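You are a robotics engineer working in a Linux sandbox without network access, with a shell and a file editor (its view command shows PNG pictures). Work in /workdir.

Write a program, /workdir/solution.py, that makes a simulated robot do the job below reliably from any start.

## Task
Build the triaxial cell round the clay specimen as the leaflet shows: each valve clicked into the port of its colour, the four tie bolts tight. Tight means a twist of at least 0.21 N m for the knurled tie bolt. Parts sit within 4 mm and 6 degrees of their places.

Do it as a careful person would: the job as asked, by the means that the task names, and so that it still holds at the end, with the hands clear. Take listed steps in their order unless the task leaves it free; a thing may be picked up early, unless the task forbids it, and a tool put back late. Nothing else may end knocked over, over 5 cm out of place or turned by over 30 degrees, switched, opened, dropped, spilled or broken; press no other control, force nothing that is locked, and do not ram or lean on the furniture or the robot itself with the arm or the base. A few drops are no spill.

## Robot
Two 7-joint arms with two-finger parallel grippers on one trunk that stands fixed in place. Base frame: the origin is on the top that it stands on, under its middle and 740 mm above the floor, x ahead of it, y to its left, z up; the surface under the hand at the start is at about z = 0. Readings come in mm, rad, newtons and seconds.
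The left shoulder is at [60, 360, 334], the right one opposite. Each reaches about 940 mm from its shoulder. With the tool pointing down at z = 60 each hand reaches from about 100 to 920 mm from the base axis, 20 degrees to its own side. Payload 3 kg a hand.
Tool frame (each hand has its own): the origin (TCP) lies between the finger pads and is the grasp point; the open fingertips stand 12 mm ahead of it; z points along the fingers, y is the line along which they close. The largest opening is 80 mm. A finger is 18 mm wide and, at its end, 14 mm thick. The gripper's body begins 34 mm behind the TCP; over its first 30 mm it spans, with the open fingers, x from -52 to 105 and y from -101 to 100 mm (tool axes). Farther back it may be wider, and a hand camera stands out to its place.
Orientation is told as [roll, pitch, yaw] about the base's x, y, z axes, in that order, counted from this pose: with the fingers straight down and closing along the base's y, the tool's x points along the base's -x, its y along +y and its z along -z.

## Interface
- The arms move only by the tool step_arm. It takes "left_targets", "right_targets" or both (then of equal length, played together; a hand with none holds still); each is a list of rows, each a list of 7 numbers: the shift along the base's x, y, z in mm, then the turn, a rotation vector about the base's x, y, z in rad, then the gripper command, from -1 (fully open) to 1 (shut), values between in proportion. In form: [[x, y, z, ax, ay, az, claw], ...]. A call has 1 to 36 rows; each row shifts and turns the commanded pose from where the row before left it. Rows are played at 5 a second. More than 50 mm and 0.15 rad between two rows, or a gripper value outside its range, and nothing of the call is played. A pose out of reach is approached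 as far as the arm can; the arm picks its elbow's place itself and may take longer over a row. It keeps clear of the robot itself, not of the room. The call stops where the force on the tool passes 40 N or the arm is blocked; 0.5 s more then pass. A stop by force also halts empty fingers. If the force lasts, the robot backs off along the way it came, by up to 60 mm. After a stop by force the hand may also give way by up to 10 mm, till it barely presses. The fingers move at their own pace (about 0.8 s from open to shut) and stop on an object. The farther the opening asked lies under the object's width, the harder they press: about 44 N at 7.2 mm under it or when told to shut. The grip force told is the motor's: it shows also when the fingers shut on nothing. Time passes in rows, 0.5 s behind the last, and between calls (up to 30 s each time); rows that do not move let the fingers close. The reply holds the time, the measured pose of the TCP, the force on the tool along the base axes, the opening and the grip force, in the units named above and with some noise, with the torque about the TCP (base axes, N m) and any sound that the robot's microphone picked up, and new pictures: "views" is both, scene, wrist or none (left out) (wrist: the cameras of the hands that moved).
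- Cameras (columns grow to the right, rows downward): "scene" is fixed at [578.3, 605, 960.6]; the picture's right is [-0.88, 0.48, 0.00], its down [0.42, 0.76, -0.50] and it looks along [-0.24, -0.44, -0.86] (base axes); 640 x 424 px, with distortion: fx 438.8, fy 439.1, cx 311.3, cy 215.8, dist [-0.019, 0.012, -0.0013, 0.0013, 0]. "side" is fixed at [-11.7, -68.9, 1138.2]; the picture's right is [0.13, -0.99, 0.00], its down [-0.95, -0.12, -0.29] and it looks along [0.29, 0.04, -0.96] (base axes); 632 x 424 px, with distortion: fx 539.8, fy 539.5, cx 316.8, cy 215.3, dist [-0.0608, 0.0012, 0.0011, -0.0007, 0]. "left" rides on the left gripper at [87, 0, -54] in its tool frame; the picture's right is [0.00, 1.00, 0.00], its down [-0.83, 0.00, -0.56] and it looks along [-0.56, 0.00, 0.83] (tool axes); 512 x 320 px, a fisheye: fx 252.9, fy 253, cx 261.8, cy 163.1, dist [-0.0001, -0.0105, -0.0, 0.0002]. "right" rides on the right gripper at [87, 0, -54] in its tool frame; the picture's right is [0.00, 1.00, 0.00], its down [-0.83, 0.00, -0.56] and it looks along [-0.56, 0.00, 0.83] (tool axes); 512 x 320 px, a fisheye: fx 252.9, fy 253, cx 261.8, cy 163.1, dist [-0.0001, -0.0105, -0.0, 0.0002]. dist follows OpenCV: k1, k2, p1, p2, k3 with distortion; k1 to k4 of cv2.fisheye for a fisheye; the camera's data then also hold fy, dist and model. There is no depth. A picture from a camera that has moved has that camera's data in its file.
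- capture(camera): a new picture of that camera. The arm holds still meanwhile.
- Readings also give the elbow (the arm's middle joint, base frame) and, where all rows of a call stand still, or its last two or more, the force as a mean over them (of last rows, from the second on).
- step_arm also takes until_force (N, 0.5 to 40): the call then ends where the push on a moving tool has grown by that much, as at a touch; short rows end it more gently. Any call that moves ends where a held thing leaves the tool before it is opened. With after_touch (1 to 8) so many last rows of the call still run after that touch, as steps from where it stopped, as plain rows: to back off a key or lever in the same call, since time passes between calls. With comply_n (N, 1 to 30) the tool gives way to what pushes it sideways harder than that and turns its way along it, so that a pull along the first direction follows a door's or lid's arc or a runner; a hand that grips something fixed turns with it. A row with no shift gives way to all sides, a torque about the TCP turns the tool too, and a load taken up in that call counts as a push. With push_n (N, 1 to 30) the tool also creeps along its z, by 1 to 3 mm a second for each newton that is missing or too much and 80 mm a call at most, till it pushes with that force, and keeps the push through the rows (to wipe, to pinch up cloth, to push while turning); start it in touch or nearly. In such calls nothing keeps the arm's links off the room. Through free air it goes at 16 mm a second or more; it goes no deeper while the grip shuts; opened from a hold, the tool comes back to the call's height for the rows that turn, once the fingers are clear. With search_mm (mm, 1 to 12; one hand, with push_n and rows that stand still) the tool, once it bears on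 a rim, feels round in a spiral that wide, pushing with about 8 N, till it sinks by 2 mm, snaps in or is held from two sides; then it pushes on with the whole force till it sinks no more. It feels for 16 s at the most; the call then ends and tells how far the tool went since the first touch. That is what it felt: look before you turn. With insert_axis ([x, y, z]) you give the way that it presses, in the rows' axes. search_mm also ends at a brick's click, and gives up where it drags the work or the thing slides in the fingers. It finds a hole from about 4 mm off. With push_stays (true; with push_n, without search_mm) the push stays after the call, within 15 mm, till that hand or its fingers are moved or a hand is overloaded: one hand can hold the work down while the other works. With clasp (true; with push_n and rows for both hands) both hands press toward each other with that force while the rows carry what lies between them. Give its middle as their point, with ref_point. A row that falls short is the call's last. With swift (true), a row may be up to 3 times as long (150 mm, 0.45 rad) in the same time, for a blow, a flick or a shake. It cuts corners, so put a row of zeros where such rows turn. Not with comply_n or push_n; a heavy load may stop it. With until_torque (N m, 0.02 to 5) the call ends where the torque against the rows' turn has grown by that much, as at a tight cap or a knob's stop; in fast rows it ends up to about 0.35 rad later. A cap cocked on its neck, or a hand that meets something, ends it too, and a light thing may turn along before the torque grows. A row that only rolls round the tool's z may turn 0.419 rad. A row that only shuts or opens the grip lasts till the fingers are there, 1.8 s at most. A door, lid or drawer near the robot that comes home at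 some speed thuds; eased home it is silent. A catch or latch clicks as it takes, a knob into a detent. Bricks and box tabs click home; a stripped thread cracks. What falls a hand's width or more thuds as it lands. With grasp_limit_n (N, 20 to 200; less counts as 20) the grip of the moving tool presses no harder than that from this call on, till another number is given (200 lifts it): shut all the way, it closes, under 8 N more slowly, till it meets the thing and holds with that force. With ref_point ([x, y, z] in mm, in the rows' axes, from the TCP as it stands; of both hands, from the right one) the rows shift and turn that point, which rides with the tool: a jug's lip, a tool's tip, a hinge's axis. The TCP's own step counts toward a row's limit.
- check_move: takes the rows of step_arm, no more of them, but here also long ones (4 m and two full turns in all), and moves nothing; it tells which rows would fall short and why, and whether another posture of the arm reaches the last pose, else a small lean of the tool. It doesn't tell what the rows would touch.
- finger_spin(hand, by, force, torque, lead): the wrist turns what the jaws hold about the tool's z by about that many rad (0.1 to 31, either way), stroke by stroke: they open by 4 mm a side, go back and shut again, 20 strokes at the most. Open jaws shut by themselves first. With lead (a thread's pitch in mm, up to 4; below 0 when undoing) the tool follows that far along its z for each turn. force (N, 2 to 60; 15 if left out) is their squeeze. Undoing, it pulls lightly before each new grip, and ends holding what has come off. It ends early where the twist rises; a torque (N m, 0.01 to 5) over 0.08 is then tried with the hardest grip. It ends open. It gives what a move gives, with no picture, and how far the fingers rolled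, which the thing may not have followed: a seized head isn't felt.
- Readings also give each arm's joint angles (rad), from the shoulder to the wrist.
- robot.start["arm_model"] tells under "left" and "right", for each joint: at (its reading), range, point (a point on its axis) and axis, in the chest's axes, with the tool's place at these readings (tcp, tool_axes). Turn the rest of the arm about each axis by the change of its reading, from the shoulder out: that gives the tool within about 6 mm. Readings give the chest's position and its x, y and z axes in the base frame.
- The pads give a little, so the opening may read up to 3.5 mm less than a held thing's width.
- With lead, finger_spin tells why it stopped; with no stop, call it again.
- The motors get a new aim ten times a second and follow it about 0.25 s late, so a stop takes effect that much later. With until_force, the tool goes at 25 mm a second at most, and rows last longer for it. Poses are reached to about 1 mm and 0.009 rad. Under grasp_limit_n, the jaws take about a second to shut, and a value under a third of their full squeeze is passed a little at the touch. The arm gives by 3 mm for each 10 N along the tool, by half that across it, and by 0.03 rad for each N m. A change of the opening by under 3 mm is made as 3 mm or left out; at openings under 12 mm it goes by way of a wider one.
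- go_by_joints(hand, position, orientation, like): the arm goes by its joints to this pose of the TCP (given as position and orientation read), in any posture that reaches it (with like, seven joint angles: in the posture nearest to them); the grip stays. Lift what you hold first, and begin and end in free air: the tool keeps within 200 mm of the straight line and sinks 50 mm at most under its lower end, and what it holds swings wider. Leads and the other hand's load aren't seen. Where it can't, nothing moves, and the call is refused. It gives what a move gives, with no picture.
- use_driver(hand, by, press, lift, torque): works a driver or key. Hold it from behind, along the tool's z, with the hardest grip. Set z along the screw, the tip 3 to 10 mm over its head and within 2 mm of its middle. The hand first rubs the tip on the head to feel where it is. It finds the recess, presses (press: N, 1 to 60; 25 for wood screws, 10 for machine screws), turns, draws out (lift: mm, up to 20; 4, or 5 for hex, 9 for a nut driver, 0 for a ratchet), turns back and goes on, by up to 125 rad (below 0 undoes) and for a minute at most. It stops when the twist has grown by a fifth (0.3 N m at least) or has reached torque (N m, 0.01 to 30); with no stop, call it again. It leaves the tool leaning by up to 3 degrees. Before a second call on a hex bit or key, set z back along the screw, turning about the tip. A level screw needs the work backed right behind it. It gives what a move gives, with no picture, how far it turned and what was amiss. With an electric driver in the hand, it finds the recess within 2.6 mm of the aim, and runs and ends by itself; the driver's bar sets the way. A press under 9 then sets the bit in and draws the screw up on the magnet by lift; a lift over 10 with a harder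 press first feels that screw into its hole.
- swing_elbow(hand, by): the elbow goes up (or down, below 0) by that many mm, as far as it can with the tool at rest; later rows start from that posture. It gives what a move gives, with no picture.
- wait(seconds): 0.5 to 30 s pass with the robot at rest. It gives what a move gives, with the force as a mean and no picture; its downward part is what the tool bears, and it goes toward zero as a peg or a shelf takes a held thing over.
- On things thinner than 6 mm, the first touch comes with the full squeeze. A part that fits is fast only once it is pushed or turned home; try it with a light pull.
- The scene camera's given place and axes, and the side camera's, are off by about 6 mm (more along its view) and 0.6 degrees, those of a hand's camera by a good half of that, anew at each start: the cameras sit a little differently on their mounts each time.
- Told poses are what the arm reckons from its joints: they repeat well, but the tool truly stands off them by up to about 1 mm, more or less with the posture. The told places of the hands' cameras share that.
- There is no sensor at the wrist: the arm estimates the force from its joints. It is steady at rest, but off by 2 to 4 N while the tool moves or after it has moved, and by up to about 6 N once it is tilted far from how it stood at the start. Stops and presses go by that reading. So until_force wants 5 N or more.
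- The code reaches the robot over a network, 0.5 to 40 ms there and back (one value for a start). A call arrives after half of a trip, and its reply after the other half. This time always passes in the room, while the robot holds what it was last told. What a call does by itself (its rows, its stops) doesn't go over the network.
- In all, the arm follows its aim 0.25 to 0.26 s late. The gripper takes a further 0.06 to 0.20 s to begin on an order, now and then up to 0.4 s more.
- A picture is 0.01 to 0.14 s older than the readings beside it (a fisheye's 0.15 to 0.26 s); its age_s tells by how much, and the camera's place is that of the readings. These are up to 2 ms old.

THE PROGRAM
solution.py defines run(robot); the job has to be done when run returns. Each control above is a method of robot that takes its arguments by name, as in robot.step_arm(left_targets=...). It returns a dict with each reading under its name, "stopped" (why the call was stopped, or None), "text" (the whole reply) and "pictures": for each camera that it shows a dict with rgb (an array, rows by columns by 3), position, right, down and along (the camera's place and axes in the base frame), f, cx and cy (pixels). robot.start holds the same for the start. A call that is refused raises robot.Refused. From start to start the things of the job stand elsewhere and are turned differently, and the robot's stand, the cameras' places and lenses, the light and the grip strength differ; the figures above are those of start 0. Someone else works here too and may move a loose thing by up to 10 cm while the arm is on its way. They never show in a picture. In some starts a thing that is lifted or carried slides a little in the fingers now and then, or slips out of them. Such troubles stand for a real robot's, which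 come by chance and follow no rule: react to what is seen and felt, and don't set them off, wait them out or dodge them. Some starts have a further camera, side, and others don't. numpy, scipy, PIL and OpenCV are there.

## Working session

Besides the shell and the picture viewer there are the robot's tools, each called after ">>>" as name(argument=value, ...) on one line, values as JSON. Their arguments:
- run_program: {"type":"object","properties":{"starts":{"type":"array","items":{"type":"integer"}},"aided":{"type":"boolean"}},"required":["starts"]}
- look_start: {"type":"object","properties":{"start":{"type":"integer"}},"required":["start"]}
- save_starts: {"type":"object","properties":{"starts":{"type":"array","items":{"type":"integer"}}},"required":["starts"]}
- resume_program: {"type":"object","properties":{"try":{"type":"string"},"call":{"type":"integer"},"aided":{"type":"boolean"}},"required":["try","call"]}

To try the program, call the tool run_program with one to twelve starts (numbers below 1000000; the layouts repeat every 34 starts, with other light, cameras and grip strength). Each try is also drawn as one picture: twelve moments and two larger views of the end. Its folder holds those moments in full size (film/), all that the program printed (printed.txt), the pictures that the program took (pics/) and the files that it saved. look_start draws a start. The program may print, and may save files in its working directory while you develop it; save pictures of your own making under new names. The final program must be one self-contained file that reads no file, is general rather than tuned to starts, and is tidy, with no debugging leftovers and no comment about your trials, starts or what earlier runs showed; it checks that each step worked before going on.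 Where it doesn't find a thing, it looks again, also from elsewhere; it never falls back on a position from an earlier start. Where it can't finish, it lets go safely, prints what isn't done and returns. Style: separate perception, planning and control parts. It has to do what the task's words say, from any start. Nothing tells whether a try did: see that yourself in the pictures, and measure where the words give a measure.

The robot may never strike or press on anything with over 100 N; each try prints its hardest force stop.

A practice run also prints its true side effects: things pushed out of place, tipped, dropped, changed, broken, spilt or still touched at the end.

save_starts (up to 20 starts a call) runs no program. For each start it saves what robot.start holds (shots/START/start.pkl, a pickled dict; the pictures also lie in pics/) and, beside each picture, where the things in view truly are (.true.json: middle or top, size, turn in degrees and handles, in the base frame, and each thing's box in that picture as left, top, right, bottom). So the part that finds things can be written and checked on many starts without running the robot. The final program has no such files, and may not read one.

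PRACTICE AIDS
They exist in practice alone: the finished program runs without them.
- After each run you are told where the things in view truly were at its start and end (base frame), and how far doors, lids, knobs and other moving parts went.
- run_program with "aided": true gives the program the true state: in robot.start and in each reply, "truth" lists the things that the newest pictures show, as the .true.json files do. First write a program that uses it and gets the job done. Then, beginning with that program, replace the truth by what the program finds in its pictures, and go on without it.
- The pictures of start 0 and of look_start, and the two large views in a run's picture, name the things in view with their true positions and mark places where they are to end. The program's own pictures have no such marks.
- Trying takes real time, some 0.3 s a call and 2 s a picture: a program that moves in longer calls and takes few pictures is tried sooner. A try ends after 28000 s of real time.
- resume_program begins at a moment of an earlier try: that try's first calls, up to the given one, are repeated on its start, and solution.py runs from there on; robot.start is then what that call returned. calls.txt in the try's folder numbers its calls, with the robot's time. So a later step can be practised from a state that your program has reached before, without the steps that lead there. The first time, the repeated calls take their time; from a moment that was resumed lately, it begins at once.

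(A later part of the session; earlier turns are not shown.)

```bash
cd /workdir && cat src/k_steps.py
```

```text
# ============================================================================
# The job: the leaflet's steps
# ============================================================================

# Where each stacked part's underside comes to rest, and the height that it must clear to get there.
SEATS = {"ring": (22.0, 44), "stone 1": (44.0, 44), "specimen": (50.4, 50.4), "stone 2": (126.4, 126.4),
         "cap": (132.8, 132.8), "chamber": (27.0, 154), "plate": (161.0, 167)}
PLATE_TOP = SEATS["plate"][0] + PLATE_FACE
BUSH_TOP = 207.0
VALVE_SEAT = 12.0
THREAD_START, NEARLY_HOME, THREAD_END = 19.3, 12.7, 11.5
LEAD = 1.25 / (2 * np.pi)
FIRST_TURN, LAST_PULL, AT_ONCE = 1.2, 0.7, 0.6
PISTON_SEAT = 148.5
ANVIL_SOCKET = 11.5
LAST_RODS = (BOLTS[-1], "piston")
PATIENCE = 6000.0


class Builder(Workshop):
    """The steps of the leaflet."""

    def __init__(self, robot):
        super().__init__(robot)
        self.snug = set()
        self.borrowed = {}
        self.attempt = 0

    # ---- setting a part on the cell ----

    def refit(self, view, name):
        """The pose of a part of the cell, brought up to date if there is a view."""
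        if view:
            self.locate(view, self.landmark)
            if self.landmark == "plate":
                base = measure([self.of(view, "base")], "base", self.things["base"], vec(1, 1, 0, 0, 0, 0.01), reach=3)
                if base.quality > 0.7 and base.seen > 60:
                    self.things["base"] = base.pose
        return self.things[name]

    def seat_on(self, name, height, point=(0, 0, 0)):
        """A seat is a function from a view, or None, to a point and the direction up from it."""
        return lambda view: (vec(self.refit(view, name)(point)[:2], height), EZ)

    def setting_plan(self, arm, name, held, seat, depth):
        """A plan for setting a held part on its seat, from well above what lies depth above that; or None."""
        beneath = [part for part in ["base"] + self.fitted if kind_of(part) not in ("valve", "bolt")]
        yaw = self.things["base"].yaw if name == "plate" else None
        options = setting_options(held, seat(None)[0], depth + 35, yaw, FIRST_TURN if name in BOLTS else 0.0)
        return self.best_plan([arm], options, beneath + [name], GRIPS[kind_of(name)].width)

    def fetch(self, name, seat, depth):
        """Gets a part into a hand that has room to set it on its seat; returns that arm.

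        A hold that has failed again and again is given up for a new one.  The anvil is seen to
        while there still is a rod to reach it with.
        """
        for arm in self.arms:
            if arm.load and (arm.load != name or self.attempt % 3 == 2):
                self.put_away(arm)
        if self.attempt < 4 and not any(arm.load for arm in self.arms):
            self.rake_out("anvil" if name in LAST_RODS else name)
        grip = GRIPS[kind_of(name)]
        holds = {arm: arm.held if arm.load == name and arm.grip.use == "fit" else
                 Pose.tool([0, grip.offset, grip.height]).inverse() for arm in self.arms}
        self.able = [arm for arm in self.arms if self.setting_plan(arm, name, holds[arm], seat, depth)] or self.arms
        return self.take(name)

    def bring(self, arm, seat, depth):
        """Carries the load to above its seat, and returns the tool pose that sets it there."""
        for _ in range(3):
            plan = self.setting_plan(arm, arm.load, arm.held, seat, depth)
            if plan is None:
                raise Trouble(f"the {arm.hand} hand has no room to fit the {arm.load}")
            self.enter(plan)
            tool = self.aim(arm, plan.option.way[-2], seat)
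            change = plan.option.way[-2].twist_to(tool)
            if norm(change[:3]) < 12 and norm(change[3:]) < 0.2:
                return tool
        raise Trouble(f"the {arm.load} does not come to its place")

    def aim(self, arm, tool, seat):
        """Corrects a tool pose for setting the load on its seat, by a picture of both."""
        view = self.rig.look(arm)
        self.check_load(arm, view)
        point, axis = seat(view)
        return aligned(tool, arm.held, point, axis, self.things["base"].yaw if arm.load == "plate" else None)

    def hover(self, arm, seat, depth):
        """Brings the load to just above what lies depth above its seat; returns the seated tool pose."""
        first = self.bring(arm, seat, depth)
        self.approach(arm, first, first.R @ arm.held.axis, depth + 8)
        tool = self.aim(arm, first, seat)
        if norm(tool.p - first.p) > 12:
            raise Trouble(f"the {arm.load} or its place has moved")
        return tool

    def dab(self, arm, tool, sink, pivot=0.0, proof=None):
        """Dabs round an opening with the load's end until that sinks in; returns how far off it went in.

        At the tool pose the end is thought to be level with the opening's rim.  Once in, it sinks
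        freely by sink.  With a pivot, the load is not shifted but swung about a point that far up it.
        A proof is a test of being in, for where the rim's height is in doubt.
        """
        end, axes = tool(arm.held.p), axes_at(tool, arm.held)
        spread = vec(0.7 + norm(arm.held.p) / 250, 1.2 if pivot else 0.7) * (1 + self.attempt / 3)
        rim, touches, up = -0.5, [], axes[2]
        for _ in range(25):
            offset = likeliest_spot([t[:2] for t in touches if t[2] > rim - sink / 2], spread) @ axes[:2]
            trial = swung(tool, end + pivot * up, end, offset) if pivot else tool.shifted(offset)
            above = trial.shifted((rim + (3 if touches else 6.5)) * up)
            if pivot:
                arm.glide(above, 40)
            arm.settle(above, 0.5, pivot)
            self.lower(arm, trial.shifted((rim - sink - 1) * up), along=pivot)
            touch = axes @ (arm.pose(arm.held.p) - end)
            sunk = touch[2] < rim - sink / 2
            if ((sunk or not touches) and proof()) if proof else sunk:
                return touch[:2] @ axes[:2]
            rim = max(rim, touch[2])
            touches.append(touch)
            arm.glide(arm.pose.shifted((rim + 3 - dot(arm.pose(arm.held.p) - end, up)) * up), 20)
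        raise Trouble(f"the {arm.load} does not find its way in")

    def thread(self, arm, seat, depth, sink):
        """Feeds the load's end into an opening that lies depth above its seat; returns the seated tool pose."""
        tool = self.hover(arm, seat, depth)
        return tool.shifted(self.dab(arm, tool.shifted(depth * tool.R @ arm.held.axis), sink))

    def gauge(self, arm, tool, doubt):
        """Learns by a touch how far a rod hangs out of the fingers; returns by how much more than was thought.

        At the tool pose its end is thought, to within doubt, to rest on a face.
        """
        arm.glide(tool.shifted(doubt * EZ), 30)
        more = self.lower(arm, tool, 7, beyond=doubt) + 0.5
        if more < 2 - doubt:
            raise Trouble(f"the {arm.load} meets nothing beside its hole")
        arm.held = arm.held.shifted(-more * arm.held.axis)
        arm.glide(arm.pose.shifted(4 * EZ), 20)
        return more

    def start_rod(self, arm, seat, depth, sink):
        """Starts a long rod into its hole and stands it straight; returns the seated tool pose.

        Where its end goes in tells how it hangs in the fingers.
        """
        tool = self.hover(arm, seat, depth + 6)
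        point, up, closing = tool(arm.held.p), tool.R @ arm.held.axis, tool.R[:, 1]
        inward = heading(bearing(self.things["base"].p - point))
        tool = tool.shifted(self.gauge(arm, tool.shifted(depth * up + 11 * inward), 14) * up)
        offset = 0.8 * self.dab(arm, tool.shifted(depth * up), sink)
        aside = closing * dot(offset, closing)
        arm.held = tool.inverse() * swung(tool * arm.held, tool.p, point, aside - offset)
        tool = aligned(tool, arm.held, point + aside, up)
        arm.settle(tool.shifted(dot(arm.pose.p - tool.p, up) * up))
        return tool

    def press(self, arm, tool, most, is_home):
        """Pushes the load down by short steps until it is home or the push has grown by most; tells which."""
        unloaded = arm.force[2]
        for _ in range(14):
            step = vec(0.6 * (tool.p - arm.pose.p)[:2], -1.8, 0, 0, 0)
            if is_home() or arm.force[2] - unloaded > most or arm.shift(step, 10):
                break
        return is_home()

    def release(self, arm, height):
        """Lets go of a part that is fitted at that height."""
        name, pose = arm.load, self.let_go(arm)
        self.things[name] = Pose.flat(vec(pose.p[:2], height), pose.yaw)
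        self.fitted.append(name)
        self.leave(arm)

    def inspect(self, name, arm, allowed):
        """Makes sure that a part sits on the cell's axis; if not, it counts as not fitted.

        The first look is taken by the arm that has just set it there, if there is one.
        """
        view = arm and self.rig.look(arm)
        for yaw in (0.0, 2.1, None):
            if view:
                if name != "plate":
                    self.refit(view, name)
                views = [self.of(view, name)]
                fit = measure_around(views, name, self.things[name])
                if fit.quality > look_of(name).least - 0.05 and is_marked(views, name, fit.pose):
                    break
            if yaw is None:
                self.fitted.remove(name)
                self.lost[name] = self.things[name]
                raise Trouble(f"the {name} is not on the cell")
            view = self.view_from(self.things[name].p, 260, yaw)
        self.things[name] = fit.pose
        marks = BOLT_HOLES if name == "plate" else np.zeros((1, 3))
        off = cdist(fit.pose(marks)[:, :2], self.things["base"](marks)[:, :2]).min(1).max()
        if off > min(allowed + 0.5 * self.attempt, 3.5):
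            self.fitted.remove(name)
            raise Trouble(f"the {name} sits {off:.1f} mm off")

    # ---- a rod as a tool ----

    def is_cornered(self, name):
        """Whether a short part lies where no finger gets at it."""
        if kind_of(name) not in ("valve", *STUBBY) or name not in self.things:
            return False
        pose, gone = self.things[name], LAST_RODS if name == "anvil" else ()
        return all(self.cost_of(name, pose, ways, self.arms, gone) > 20 for ways in (grasps, pinches, self.shoves))

    def raking_cost(self, name, rod, arm):
        """What it costs an arm to take a rod from the rack and to push a part with it."""
        if rod in self.fitted or rod not in self.things or self.things[rod].axis[2] < 0.8:
            return np.inf
        taking = self.cost_of(rod, self.things[rod], grasps, [arm])
        if taking > 20:
            return np.inf
        held = Pose.tool(GRIPS[kind_of(rod)].height * EZ).inverse()
        return taking + self.cost_of(name, self.things[name], self.pokes(rod, held), [arm], [rod])

    def rake_out(self, name):
        """If a part is cornered, pushes it out with the end of a rod that is borrowed from the rack."""
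        if not self.is_cornered(name):
            return
        costs = {choice: self.raking_cost(name, *choice) for choice in itertools.product((*BOLTS, "piston"), self.arms)}
        rod, arm = min(costs, key=costs.get)
        if costs[rod, arm] > 50:
            return
        holes = self.things["bolt rack"](RACK_HOLES + RACK_FLOOR * EZ)
        self.borrowed[rod] = holes[norm(holes - self.things[rod].p).argmin()]
        self.pick(rod, grasps, [arm])
        for _ in range(4):
            self.check_load(arm, self.rig.look(arm))
            self.shove(name, self.pokes(rod, arm.held), [arm])
            if not self.is_cornered(name):
                break
        self.put_away(arm)

    def put_away(self, arm):
        """Frees a hand: a borrowed rod goes back into its hole, anything else onto the table."""
        name, hole = arm.load, self.borrowed.pop(arm.load, None)
        if hole is None or arm.grip.use != "fit":
            return self.set_aside(arm)
        tool = self.start_rod(arm, lambda view: (hole, EZ), RACK_TOP - RACK_FLOOR, 8.0)
        if self.lower(arm, tool, 8, speed=20) > 12:
            raise Trouble(f"the {name} sticks in the rack")
        self.let_go(arm)
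        self.things[name] = Pose(hole)
        self.leave(arm)

    # ---- the steps ----

    def fit_valve(self, name):
        if name in self.fitted:
            return
        seat, depth = self.seat_on("base", VALVE_SEAT, PORTS[VALVES.index(name)]), DECK + 0.6 - VALVE_SEAT
        arm = self.fetch(name, seat, depth)
        self.rig.sounds.clear()
        tool = self.thread(arm, seat, depth, 2.9)
        if not self.press(arm, tool, 29, lambda: any("snap" in sound for sound in self.rig.sounds)):
            raise Trouble(f"the {name} does not click")
        self.release(arm, VALVE_SEAT)

    def fit_valves(self):
        """Fits the valves, each time the one that is easiest to grasp."""
        failures = {name: 0 for name in VALVES if name not in self.fitted}
        while failures:
            costs = {name: self.cost_of(name, pose, arms=self.arms)
                     for name, pose in self.things.items() if name in failures}
            name = min(failures, key=lambda name: 100 * failures[name] + min(costs.get(name, 50), 50))
            try:
                self.persist(self.fit_valve, name, attempts=3)
                del failures[name]
            except Trouble:
                failures[name] += 1
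                self.empty_hands()
                if failures[name] == 3:
                    raise

    def stack(self, name):
        arm = None
        if name not in self.fitted:
            height, clears = SEATS[name]
            let_go_at = SPIGOT_TOP + 0.7 if name == "ring" else height
            seat = self.seat_on("chamber" if name == "plate" else "base", let_go_at)
            arm = self.fetch(name, seat, clears - let_go_at)
            tool = self.hover(arm, seat, clears - let_go_at)
            # A part that only has to stand on a face may have slid in the fingers, and then touches it early.
            early = 8.0 if kind_of(name) in FACE_TO_FACE else 2.5
            for level in sorted({clears - let_go_at + 3.5, 12 if name == "chamber" else 3.5}, reverse=True):
                speed = 25 if name == "chamber" else 8
                short = self.lower(arm, tool.shifted(level * EZ), 8 if level > 4 else 6, speed=speed)
                if short > max(early - level, 3):
                    raise Trouble(f"something is in the way of the {name}")
                arm.settle(tool.shifted((level + max(short, 0)) * EZ), 0.5)
            if self.lower(arm, tool, beyond=0 if name == "ring" else 1.5) > early:
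                raise Trouble(f"the {name} does not go down to its seat")
            self.release(arm, height)
        self.inspect(name, arm, 3.0 if name == "ring" else 2.0)

    def bolt_seat(self, name):
        """The line from a bolt's threaded hole in the base through the plate's hole above it."""
        def seat(view):
            above = self.refit(view, "plate")(BOLT_HOLES + PLATE_FACE * EZ)
            thread = self.things["base"](BOLT_HOLES[BOLTS.index(name)] + THREAD_START * EZ)
            return thread, unit(above[norm(above - thread).argmin()] - thread)
        return seat

    def catch_thread(self, arm, tool):
        """Feels for the base's hole with a bolt that runs through the plate, and starts it in the thread.

        At the tool pose its end is thought to be level with the deck.  The grip is light, so that
        the bolt can give when the thread draws it in.
        """
        def is_fast():
            return arm.holds and arm.starts_thread(FIRST_TURN)

        arm.set_opening(0, 20)
        try:
            self.dab(arm, tool, DECK - THREAD_START - 0.3, PLATE_TOP - 5 - DECK, is_fast)
        except Trouble:
            if not is_fast():
                raise

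    def insert_bolt(self, name):
        """Feeds a bolt through the plate and starts it in its thread."""
        if name in self.fitted:
            return
        seat, depth = self.bolt_seat(name), PLATE_TOP - THREAD_START
        arm = self.fetch(name, seat, depth + 6)
        tool = self.start_rod(arm, seat, depth, 8.0)
        up = tool.R @ arm.held.axis
        for height in np.linspace(depth - 10, 10, 4)[1:]:
            if self.lower(arm, tool.shifted(height * up), 10, speed=25, along=depth - height) > 3:
                raise Trouble(f"the {name} sticks in the plate")
        self.catch_thread(arm, tool.shifted((DECK - THREAD_START) * up))
        arm.way_out = WayOut(arm.pose.p + HOVER * EZ, EZ)
        self.release(arm, THREAD_START - FIRST_TURN * LEAD)

    def head_of(self, name, view=None):
        """Where a bolt in the cell is to be gripped."""
        foot, up = self.bolt_seat(name)(view)
        return vec((foot + up * (PLATE_TOP - THREAD_START))[:2], self.things[name].p[2] + GRIPS["bolt"].height)

    def sink(self, name, by):
        """Notes that a bolt has gone down by that much."""
        bolt = self.things[name]
        self.things[name] = bolt.shifted(-min(by, bolt.p[2] - THREAD_END) * EZ)

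    def strokes(self, name, angles):
        """Grips a bolt's head again and again; yields the arm and the angle that it may turn by each time."""
        grip, head = GRIPS["bolt"], self.head_of(name)
        plan = self.best_plan(self.arms, winding_options(head, angles), [name])
        if plan is None:
            raise Trouble(f"no hand has room to turn the {name}")
        arm = self.enter(plan)
        aimed = plan.option.way[-2].shifted(self.head_of(name, self.rig.look(arm)) - head)

        def tool():
            return Pose(vec(aimed.p[:2], self.things[name].p[2] + grip.height), aimed.R)

        self.approach(arm, tool(), guarded=22)
        arm.way_out = WayOut(plan.option.way[-1].p, EZ)
        for _ in range(int(7 * np.pi / plan.option.note.angle) + 9):
            self.grasp(arm, name, Pose(tool().p - grip.height * EZ), grip)
            arm.load = None
            yield arm, plan.option.note.angle
            arm.set_opening(grip.release)
            arm.roll(-arm.rolled_since(aimed))
            arm.settle(tool())
        raise Trouble(f"the {name} turns and turns without getting tight")

    def take_hand_off(self, arm):
        arm.set_opening(arm.grip.release)
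        self.leave(arm)

    def run_down(self, name):
        """Screws a bolt nearly home."""
        for arm, stroke in self.strokes(name, (4.4, 3.2, 2.0, 1.2)):
            to_go = (self.things[name].p[2] - NEARLY_HOME) / LEAD
            stroke = np.clip(to_go, 0.3, stroke)
            arm.shift(vec(0, 0, -0.7, 0, 0, 0), 10)
            if arm.roll(stroke):
                raise Trouble(f"the {name} does not turn")
            self.sink(name, stroke * LEAD)
            if to_go - stroke < 0.3:
                return self.take_hand_off(arm)

    def draw_tight(self, name):
        """Turns a bolt until it resists two new grips at once, so that the fingers slip on it.

        That takes well over the twist asked for.  Returns the angle that it turned without resisting.
        """
        given, firm = 0.0, 0
        for arm, stroke in self.strokes(name, (2.0, 1.2) if name in self.snug else (3.8, 2.6, 2.0, 1.2)):
            turned, resisted = arm.wind(stroke - LAST_PULL, 0.12)
            if resisted:
                arm.roll(LAST_PULL, 0.12)
            self.sink(name, turned * LEAD)
            given, firm = given + turned, firm + 1 if resisted and turned < AT_ONCE else 0
            if firm == 2:
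                self.snug.add(name)
                self.take_hand_off(arm)
                return given

    def tighten(self):
        """Runs the bolts down and draws them tight crosswise, round by round, until none gives any more."""
        for name in BOLTS:
            self.persist(self.run_down, name, attempts=4)
        for _ in range(5):
            if max([self.persist(self.draw_tight, name, attempts=4) for name in BOLTS]) < 2 * AT_ONCE:
                return
        print("The bolts still gave a little in the last round.")

    def find_recess(self, arm, tool):
        """Lowers the piston into the cap's recess.  If it rests on the rim, twisting it draws the cap to the middle."""
        self.lower(arm, tool, 6, beyond=6, speed=5)
        for angle in (0.6, -1.2, 1.2, -0.6, None):
            if arm.pose.p[2] < tool.p[2] + 2.5:
                return
            if angle:
                arm.twist(angle, down=1.2)
        raise Trouble("the piston does not reach the cap's recess")

    def fit_piston(self, name):
        """Pushes the piston through the bush, in which it rubs, down into the cap's recess."""
        if name in self.fitted:
            return
        seat, depth = self.seat_on("plate", PISTON_SEAT), BUSH_TOP - PISTON_SEAT
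        arm = self.fetch(name, seat, depth + 6)
        tool = self.start_rod(arm, seat, depth, 5.0)
        for height in (38, 20, 9):
            if arm.shift(vec(arm.way_to(tool.shifted(height * EZ), depth - height - 20), 0, 0, 0), 15):
                raise Trouble("the piston sticks in the bush")
        self.find_recess(arm, tool)
        self.release(arm, (arm.pose * arm.held).p[2])

    def fit_anvil(self, name):
        arm = None
        if name not in self.fitted:
            height = self.things["piston"].p[2] + TURNED["piston"][0][2] - ANVIL_SOCKET
            seat = self.seat_on("plate", height)
            arm = self.fetch(name, seat, ANVIL_SOCKET)
            tool = self.thread(arm, seat, ANVIL_SOCKET, 5.5)
            self.press(arm, tool, 12, lambda: arm.pose.p[2] < tool.p[2] + 1.8)
            if arm.pose.p[2] > tool.p[2] + 3:
                raise Trouble("the anvil does not go down on the piston")
            self.release(arm, height)
        self.inspect(name, arm, 3.0)

    # ---- the whole ----

    def persist(self, step, *arguments, attempts=8):
        """Does a step; after a trouble it puts things right and tries again."""
        for self.attempt in range(attempts):
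            try:
                if self.attempt:
                    self.recover()
                return step(*arguments)
            except Trouble as trouble:
                print(f"Trouble: {trouble}.")
                if self.attempt == attempts - 1 or self.rig.reply["clock"] > PATIENCE:
                    raise

    def empty_hands(self):
        """Gets the hands out of the work, and puts down on the table what they hold."""
        self.lost.clear()
        self.recover()
        for arm in self.arms:
            if arm.load:
                self.set_aside(arm)

    def stand_back(self):
        self.empty_hands()
        for arm in self.arms:
            self.park(arm)

    def steps(self):
        """The leaflet's steps in their order, each with its title."""
        def tried(step, *arguments):
            return lambda: self.persist(step, *arguments)

        return [("finding the parts", tried(self.get_bearings)), ("valves", self.fit_valves),
                *[(name, tried(self.stack, name)) for name in SEATS],
                *[(name, tried(self.insert_bolt, name)) for name in BOLTS], ("tightening", self.tighten),
                ("piston", tried(self.fit_piston, "piston")), ("anvil", tried(self.fit_anvil, "anvil"))]


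def run(robot):
    job = Builder(robot)
    steps = job.steps()
    try:
        while steps:
            steps[0][1]()
            steps.pop(0)
        print("The cell is built.")
    except Exception as error:
        print(f"Stopped: {error}. Not done:", ", ".join(title for title, _ in steps))
    try:
        job.persist(job.stand_back, attempts=3)
    except Exception as error:
        print(f"The arms could not be taken back to their places of rest: {error}.")
```

View /workdir/runs/064_start141/pics/982_left.png

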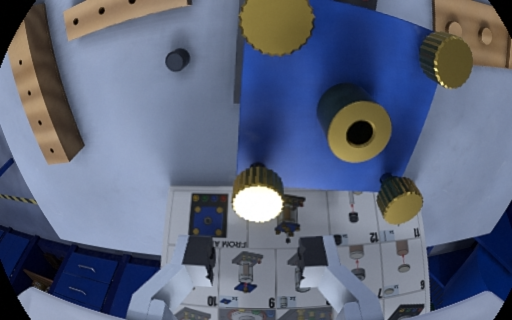

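```bash
cd /workdir && cat src/j_job.py
```

```text
# ============================================================================
# The job: moves, looks and grasps
# ============================================================================

WayOut = namedtuple("WayOut", "point direction")
Errand = namedtuple("Errand", [*Plan._fields, "parked"])


class Workshop:
    """The robot's moves, looks and grasps, of which the steps of the job are made."""

    def __init__(self, robot):
        self.rig = Rig(robot)
        self.things, self.arms = self.rig.things, list(self.rig.arms.values())
        self.able = self.arms
        self.fitted = []
        self.lost = {}

    # ---- getting about ----

    def plans(self, arm, options, without=(), opening=None, load=True, other_q=None):
        """The options that the arm can follow, best first."""
        room = self.rig.room(arm, without, other_q)
        steps = 1 if all(o.way[0] is o.way[-1] for o in options) else 4
        return best_ways(room, arm.hand, options, arm.carried(opening, load), arm.q, steps)

    def best_plan(self, arms, options, without, opening=None):
        """The best plan that any of the arms can follow, with the other arm parked; or None.

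        The jaws are as wide as each option's note says, unless an opening is given.
        """
        plans = []
        for arm, width in itertools.product(arms, sorted({opening or option.note.opening for option in options})):
            group = [option for option in options if opening or option.note.opening == width]
            other = self.rig.other(arm)
            parked = parking_posture(other.chain, other.q, group[0].way[0].p)
            plans += [(plan, parked) for plan in self.plans(arm, group, without, width, False, parked)[:1]]
        return min((Errand(*plan, parked) for plan, parked in plans), key=lambda plan: plan.cost, default=None)

    @contextmanager
    def shunning(self, arm, posture):
        """A posture in which the arm fails is shunned from then on."""
        try:
            yield
        except Trouble:
            if arm.holds or not arm.load:
                arm.shunned.append(posture)
            raise

    def travel(self, arm, posture):
        with self.shunning(arm, posture):
            self.rig.travel(arm, posture)

    def go(self, arm, options, tries=3):
        """Takes the arm to the best of the options that it gets to."""
        plans = self.plans(arm, options)
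        if not plans:
            raise Trouble(f"the {arm.hand} hand has no room")
        try:
            self.travel(arm, plans[0].entry)
        except Trouble:
            if tries == 1:
                raise
            self.go(arm, options, tries - 1)

    def enter(self, plan):
        """Clears the other arm away, and brings the plan's arm to its entry."""
        arm = self.rig.arms[plan.hand]
        self.park(self.rig.other(arm), plan.parked)
        if not arm.load:
            arm.set_opening(plan.option.note.opening)
        self.travel(arm, plan.entry)
        return arm

    def park(self, arm, posture=PARKING[0]):
        """Takes an arm out of the way; if the other one hinders that, it goes first."""
        try:
            self.rig.travel(arm, posture, roughly=20)
        except Trouble:
            self.rig.travel(self.rig.other(arm), PARKING[0], roughly=20)
            self.rig.travel(arm, posture, roughly=20)

    def approach(self, arm, tool, direction=EZ, short=0.0, guarded=0.0):
        """Lines up with a pose and goes straight in, to that much short of it; the guarded end goes by feel."""
        start = tool.shifted(direction * dot(arm.pose.p - tool.p, direction))
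        if norm(arm.pose.twist_to(start) * vec(1, 1, 1, 100, 100, 100)) > 2:
            arm.glide(start, 60)
        arm.way_out = WayOut(start.p, direction)
        if dot(arm.pose.p - tool.p, direction) > short + guarded + 3:
            arm.glide(tool.shifted((short + guarded) * direction), 70)
        if guarded:
            arm.settle(tool.shifted((short + guarded) * direction))
            if arm.feel(tool.p + short * direction - arm.pose.p, 9, 25):
                if dot(arm.pose.p - tool.p, direction) > short + 2:
                    raise Trouble(f"the {arm.hand} hand meets something on its way in")
                short = dot(arm.pose.p - tool.p, direction) + 1
        arm.settle(tool.shifted(short * direction))

    def lower(self, arm, tool, force=6.0, beyond=0.0, speed=8.0, along=0.0):
        """Lowers the load gently to a tool pose, or a little beyond; returns by how much it stayed short."""
        arm.feel(arm.way_to(tool, along) - beyond * EZ, force, speed)
        self.check_grip(arm)
        return arm.pose.p[2] - tool.p[2]

    def leave(self, arm):
        """Takes the hand back out the way it came in, as far as the arm can follow that."""
        if arm.way_out:
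            point, direction = arm.way_out
            arm.glide(arm.pose.shifted(direction * dot(point - arm.pose.p, direction)), 80, within=np.inf)
            arm.way_out = None

    # ---- looking ----

    def survey(self, yaw=0.0):
        """Pictures of the whole table, taken from above everything on it."""
        views = []
        self.things["unseen"] = Pose()
        try:
            for arm in self.arms:
                self.park(self.rig.other(arm))
                arm.set_opening(arm.OPEN)
                side, own = arm.chain.side, []
                for x, y in SURVEY_POINTS[::side]:
                    self.go(arm, viewing_options(arm.eye, vec(x, side * y, 0), 430, side * yaw, 0.3 + abs(yaw)))
                    own.append(self.rig.look(arm))
                arm.eye.white = np.median([view.table_colour() for view in own], axis=0)
                views += own
        finally:
            del self.things["unseen"]
        return views

    def calibrate(self, arm):
        """Turns the hand round above the base, at two heights, to learn how its camera sits."""
        self.park(self.rig.other(arm))
        base, views = self.things["base"], []
        for height, yaws in ((260, (-3, -1, 1, 3)), (130, (3.4, 1.2, -1.2, -3.4))):
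            for yaw in yaws:
                for plan in self.plans(arm, hovering_options(base([0, -24, 0]), height, yaw * np.pi / 4))[:1]:
                    self.travel(arm, plan.entry)
                    views.append(self.of(self.rig.look(arm), "base"))
        fit = calibrate(views, base)
        if fit is None or fit.quality < 0.7:
            raise Trouble(f"the {arm.hand} camera's pictures of the base do not agree")
        self.things["base"] = fit.pose
        return fit

    def get_bearings(self):
        """Finds all things on the table, and learns how the two cameras sit."""
        views = self.survey()
        stock = take_stock(views)
        if len(stock) <= len(STOCK):
            views += self.survey(np.pi / 2)
            stock = take_stock(views)
        if not {"base", "leaflet", "bolt rack"} <= set(stock):
            raise Trouble("the base, the leaflet or the bolt rack is not seen")
        self.things.update(stock)
        for arm in self.arms[::-1]:
            self.calibrate(arm)
        self.things.update(take_stock(views), base=self.things["base"])

    def of(self, view, name):
        """The view as far as nothing else hides that part in it."""
        loads = {arm.load: arm.pose * arm.held for arm in self.arms if arm.load}
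        return view.behind(solids_of({**self.things, **loads}, [name]))

    @property
    def landmark(self):
        """The part by which the cell is found: the base, until the plate hides it."""
        return "plate" if "plate" in self.fitted else "base"

    def note(self, name, pose):
        """Notes where a part is; the rest of the cell goes along with its landmark."""
        if name == self.landmark == "plate":
            pose = Pose.flat(pose.p, self.things[name].yaw + wrap(pose.yaw - self.things[name].yaw, np.pi / 2))
        if name == self.landmark:
            moved = pose * self.things[name].inverse()
            for part in {"base", *self.fitted} & set(self.things):
                self.things[part] = moved * self.things[part]
        self.things[name] = as_fallen(name, pose, self.lost.pop(name, self.things.get(name, pose)))

    def locate(self, view, name):
        """Finds a resting part in a close view, at its known place or not far from it."""
        view, known = self.of(view, name), self.things[name]
        fit = measure_around([view], name, known)
        pose = fit.pose
        if fit.quality < look_of(name).least - 0.05:
            pose = find([view], name, self.things, [(resting_as(name, known), known.p, 130)])
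        if pose is None:
            self.lost[name] = known
            raise Trouble(f"the {name} is not where it was")
        self.note(name, pose)
        return self.things[name]

    def view_from(self, point, distance, yaw, slant=0.0):
        """A picture of a point from about that far and that side, taken by the free hand that gets the best view."""
        free = [arm for arm in self.arms if not arm.load]
        room = self.rig.room(free[0])
        screens = [solid for solid in room.solids + room.own if solid.distance(point) > 10]
        options = viewing_options(free[0].eye, point, distance, yaw, 1.0, (slant, 0.3 - slant, 0.15, 0.5, 0.7), screens)
        plan = self.best_plan(free, options, [])
        if plan is None:
            raise Trouble("no hand has room for a look")
        return self.rig.look(self.enter(plan))

    def lookouts(self, name):
        """Yields pictures in which to search for a part, with the trials for that: near by first, then all over."""
        last = self.lost.get(name)
        as_it_was = [(resting_as(name, last), last.p, 130)] if last else []

        def trials(centre, reach):
            return as_it_was + (hiding_places(name, self.things, centre, reach) if name != self.landmark else [])

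        if last:
            yield [self.view_from(last.p - 50 * heading(yaw), 310, yaw) for yaw in (0, 2.1, -2.1)], trials(last.p, 190)
        for yaw in (0.0, np.pi / 2) if not any(arm.load for arm in self.arms) else ():
            yield self.survey(yaw), trials(TABLE_MIDDLE, TABLE_REACH)

    def examine(self, name, pose):
        """Looks closely at a part that may have tumbled; returns how it truly lies, or None if it is not there."""
        if kind_of(name) not in (*LOW_GRIPS, *STUBBY) and pose.axis[2] > 0.8:
            return pose
        middle, size = middle_of(name, pose), TURNED[kind_of(name)][-1][2]
        self.things[name] = pose
        try:
            views = [self.of(self.view_from(middle, 165 + size / 3, yaw, 0.3), name) for yaw in (1.0, 3.1, -1.0)]
        finally:
            del self.things[name]
        found = find(views, name, self.things, hiding_places(name, self.things, middle, 20 + size / 2))
        return confirmed(views, name, [found, pose] if found else [pose])

    def seek(self, name):
        """Searches for a part that has gone astray."""
        if name != self.landmark:
            self.things.pop(name, None)
        ruled_out = []
        for views, trials in self.lookouts(name):
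            views = [self.of(view, name) for view in views]
            pose = rod_in_rack(views, name, self.things) if kind_of(name) in RODS else None
            if pose:
                return self.note(name, pose)
            for _ in range(3):
                guess = find(views, name, self.things, trials, ruled_out)
                if guess is None:
                    break
                pose = self.examine(name, guess)
                if pose:
                    return self.note(name, pose)
                ruled_out.append(guess.p)
        raise Trouble(f"the {name} is not to be found")

    # ---- grasping and letting go ----

    def check_grip(self, arm):
        if not arm.holds:
            raise Trouble(f"the {arm.load} has left the hand")

    def check_load(self, arm, view):
        """Makes sure that the hand still holds its load, and sees how it lies there now."""
        self.check_grip(arm)
        fit = measure_held(view, arm.load, arm.held)
        if fit.quality > 0.3:
            arm.held = fit.pose

    def grasp(self, arm, name, pose, grip):
        tool = arm.pose
        arm.set_opening(0, grip.force)
        width = arm.opening
        if abs(width - grip.width) > 3 if grip.width else width < 5:
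            arm.set_opening(grip.opening)
            if name not in self.fitted and name in self.things:
                self.lost[name] = pose
            raise Trouble(f"the jaws shut to {width:.0f} mm on the {name}")
        arm.load, arm.grip, arm.held = name, grip._replace(width=width), closed_on(tool, pose, grip)

    def let_go(self, arm):
        """Opens the jaws; returns where that leaves the load."""
        pose = arm.pose * arm.held
        arm.set_opening(arm.grip.release)
        arm.load = None
        return pose

    def reach_for(self, name, options_for, arms):
        """Brings a hand above a part by the best of options_for(name, pose), and takes a close look.

        Returns the arm, and the plan with its way corrected by that look.
        """
        for _ in range(4):
            planned = self.things[name]
            plan = self.best_plan(arms, options_for(name, planned), [name])
            if plan is None:
                self.lost[name] = planned
                raise Trouble(f"no hand has room at the {name}")
            arm, spot = self.enter(plan), plan.option.note.height * EZ
            pose = self.locate(self.rig.look(arm), name)
            twist = vec(pose(spot) - planned(spot), rotvec_of(turn_onto(planned.axis, pose.axis)))
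            if norm(twist[:3]) < 4 and norm(twist[3:]) < 0.15:
                way = [tool.nudged(twist) for tool in plan.option.way]
                return arm, plan._replace(option=plan.option._replace(way=way))
        raise Trouble(f"the {name} does not keep its place")

    def pick(self, name, options_for, arms):
        arm, plan = self.reach_for(name, options_for, arms)
        with self.shunning(arm, plan.inner):
            self.approach(arm, plan.option.way[0], guarded=26)
            self.grasp(arm, name, self.things[name], plan.option.note)
        del self.things[name]
        self.leave(arm)
        self.check_grip(arm)

    def shoves(self, name, pose):
        return shoves(self.rig.room(self.arms[0], [name]), name, pose)

    def pokes(self, rod, held):
        return lambda name, pose: pokes(self.rig.room(self.arms[0], [name, rod]), name, pose, rod, held)

    def shove(self, name, options_for, arms):
        """Pushes a part along the table."""
        arm, plan = self.reach_for(name, options_for, arms)
        (_, end, start, _), before = plan.option.way, self.things[name]
        with self.shunning(arm, plan.inner):
            self.approach(arm, start, guarded=26)
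            self.things[name] = self.lost[name] = before.shifted(0.8 * (end.p - start.p))
            arm.feel(end.p - arm.pose.p, 12, 25)
        self.leave(arm)
        if arm.load:
            self.locate(self.rig.look(arm), name)
        else:
            self.seek(name)
        if norm(self.things[name].p - before.p) < 5:
            arm.shunned.append(plan.inner)

    def stand_up(self, name):
        """Stands a tube that has fallen over on its end."""
        arm, plan = self.reach_for(name, raisings, self.arms)
        _, *swing, mouth, _ = plan.option.way
        pose = self.things[name]
        if dot(pose.axis, mouth.axis) > 0:
            pose = end_for_end(name, pose)
        with self.shunning(arm, plan.inner):
            self.approach(arm, mouth, -mouth.axis, guarded=26)
            self.grasp(arm, name, pose, plan.option.note)
        del self.things[name]
        for tool in swing[::-1]:
            arm.glide(tool, 35)
            arm.way_out = WayOut(arm.pose.p + HOVER * EZ, EZ)
        self.things[name] = settled(name, self.let_go(arm))
        self.leave(arm)

    def pickers(self, name, pose):
        """The arms that are to pick a part up, so that it ends in a hand that is able to fit it."""
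        if pose.axis[2] > 0.8:
            return self.able
        return self.arms if kind_of(name) in STUBBY else [self.rig.other(arm) for arm in self.able]

    def cost_of(self, name, pose, options_for=grasps, arms=None, without=()):
        plan = self.best_plan(arms or self.pickers(name, pose), options_for(name, pose), [name, *without])
        return plan.cost if plan else np.inf

    def get_at(self, name):
        """Picks a part up as it is wanted; in a tight corner it makes do with any grasp, or else with a shove."""
        if name not in self.things:
            self.seek(name)
        pose = self.things[name]
        if name == "chamber" and pose.axis[2] < 0.8:
            return self.stand_up(name)
        direct, pinched, shoved = self.cost_of(name, pose), np.inf, np.inf
        if direct > 7:
            pinched = self.cost_of(name, pose, pinches, self.arms) + 2
            shoved = self.cost_of(name, pose, self.shoves, self.arms) + 6
        if direct <= min(pinched, shoved):
            self.pick(name, grasps, self.pickers(name, pose))
        elif pinched <= shoved:
            self.pick(name, pinches, self.arms)
        else:
            self.shove(name, self.shoves, self.arms)

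    def laying_plan(self, arm):
        """A plan for putting the load down on an open stretch of table, where it is easy to grasp again."""
        name, room = arm.load, self.rig.room(arm, other_q=PARKING[0])
        best, least = None, np.inf
        for spot in open_spots(room, arm.pose.p):
            plan = self.best_plan([arm], laying_options(room, spot, name, arm.held), [], arm.grip.release)
            if plan is None:
                continue
            cost = plan.cost + min(self.cost_of(name, settled(name, plan.option.way[0] * arm.held)), 50)
            if cost < least:
                best, least = plan, cost
            if least < 8:
                break
        if best is None:
            raise Trouble(f"there is no room to put the {name} down")
        return best

    def set_aside(self, arm):
        name, plan = arm.load, self.laying_plan(arm)
        self.enter(plan)
        self.approach(arm, plan.option.way[0], short=20)
        self.lower(arm, plan.option.way[0], speed=15)
        pose = self.let_go(arm)
        self.things[name] = settled(name, pose)
        self.leave(arm)
        if angle_between(pose.axis, self.things[name].axis) > 0.25:
            self.lost[name] = self.things[name]
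            self.seek(name)
            # A short part's ends look alike from the side, but it has not swapped them.
            found = self.things[name]
            if name in STUBBY and abs(found.axis[2]) < 0.8 and dot(found.axis, pose.axis) < -0.3:
                self.things[name] = end_for_end(name, found)

    def hand_over(self, giver):
        """Passes a part that is held low to the other hand, which takes its top."""
        taker, name = self.rig.other(giver), giver.load
        grip = GRIPS[kind_of(name)]
        self.check_load(giver, self.rig.look(giver))
        for _ in range(3):
            held = giver.held
            grip = grip._replace(height=max(grip.height, giver.grip.height + 24, held.inverse().p[2] + 24))
            for offer in self.plans(giver, offering_options(held, grip.height, giver.chain.side)):
                tool = offer.option.way[0]
                options = taking_options(tool, tool * held, grip)
                takes = self.plans(taker, options, [name], grip.opening, other_q=offer.inner)
                if takes:
                    break
            else:
                self.set_aside(giver)
                raise Trouble(f"the hands have no room to pass the {name}")
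            self.travel(giver, offer.inner)
            self.check_load(giver, self.rig.look(giver))
            if angle_between(held.axis, giver.held.axis) < 0.12:
                break
        taker.set_opening(grip.opening)
        self.travel(taker, takes[0].entry)
        view = self.rig.look(taker)
        self.check_grip(giver)
        pose = measure([view], name, giver.pose * giver.held, vec(1.5, 1.5, 1.5, 0.01, 0.01, 0.01), reach=6).pose
        tools = [option.way[0] for option in taking_options(giver.pose, pose, grip)]
        take = min(tools, key=lambda tool: norm(taker.pose.twist_to(tool)[3:]))
        self.approach(taker, take, -take.axis, guarded=18)
        self.grasp(taker, name, pose, grip)
        self.let_go(giver)
        giver.way_out = WayOut(backed_off(giver.pose).p, -giver.pose.axis)
        self.leave(giver)
        self.leave(taker)

    def take(self, name):
        """Gets a part, by its top, into a hand that is able to fit it; returns that arm."""
        for _ in range(12):
            arm = next((arm for arm in self.arms if arm.load == name), None)
            if arm is None:
                self.get_at(name)
            elif arm.grip.use == "fit" and arm in self.able and arm.held.axis[2] < -0.7:
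                return arm
            elif arm.grip.use == "pass" and self.rig.other(arm) in self.able:
                self.hand_over(arm)
            else:
                self.set_aside(arm)
        raise Trouble(f"the {name} does not come into a hand as it should")

    def note_loss(self, name, pose):
        """Notes where a part has gone that left the hand at that pose.  A bolt in the plate stays in its hole."""
        if name in BOLTS and "plate" in self.fitted:
            holes = self.things["plate"](BOLT_HOLES)
            hole = holes[norm(holes - pose.p).argmin()]
            if norm((hole - pose.p)[:2]) < 10 and pose.p[2] < hole[2]:
                self.things[name] = Pose(vec(hole[:2], DECK))
                return
        self.lost[name] = settled(name, pose)

    def recover(self):
        """Brings the hands back into free air after a trouble, and looks for what has gone astray."""
        for arm in sorted(self.arms, key=lambda arm: arm.way_out is None):
            arm.rest()
            if arm.load and not arm.holds:
                self.note_loss(arm.load, arm.pose * arm.held)
                arm.load = None
            if not arm.load and arm.asked_opening == 0:
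                arm.set_opening(arm.grip.release)
            self.leave(arm)
        for name in list(self.lost):
            self.seek(name)
```

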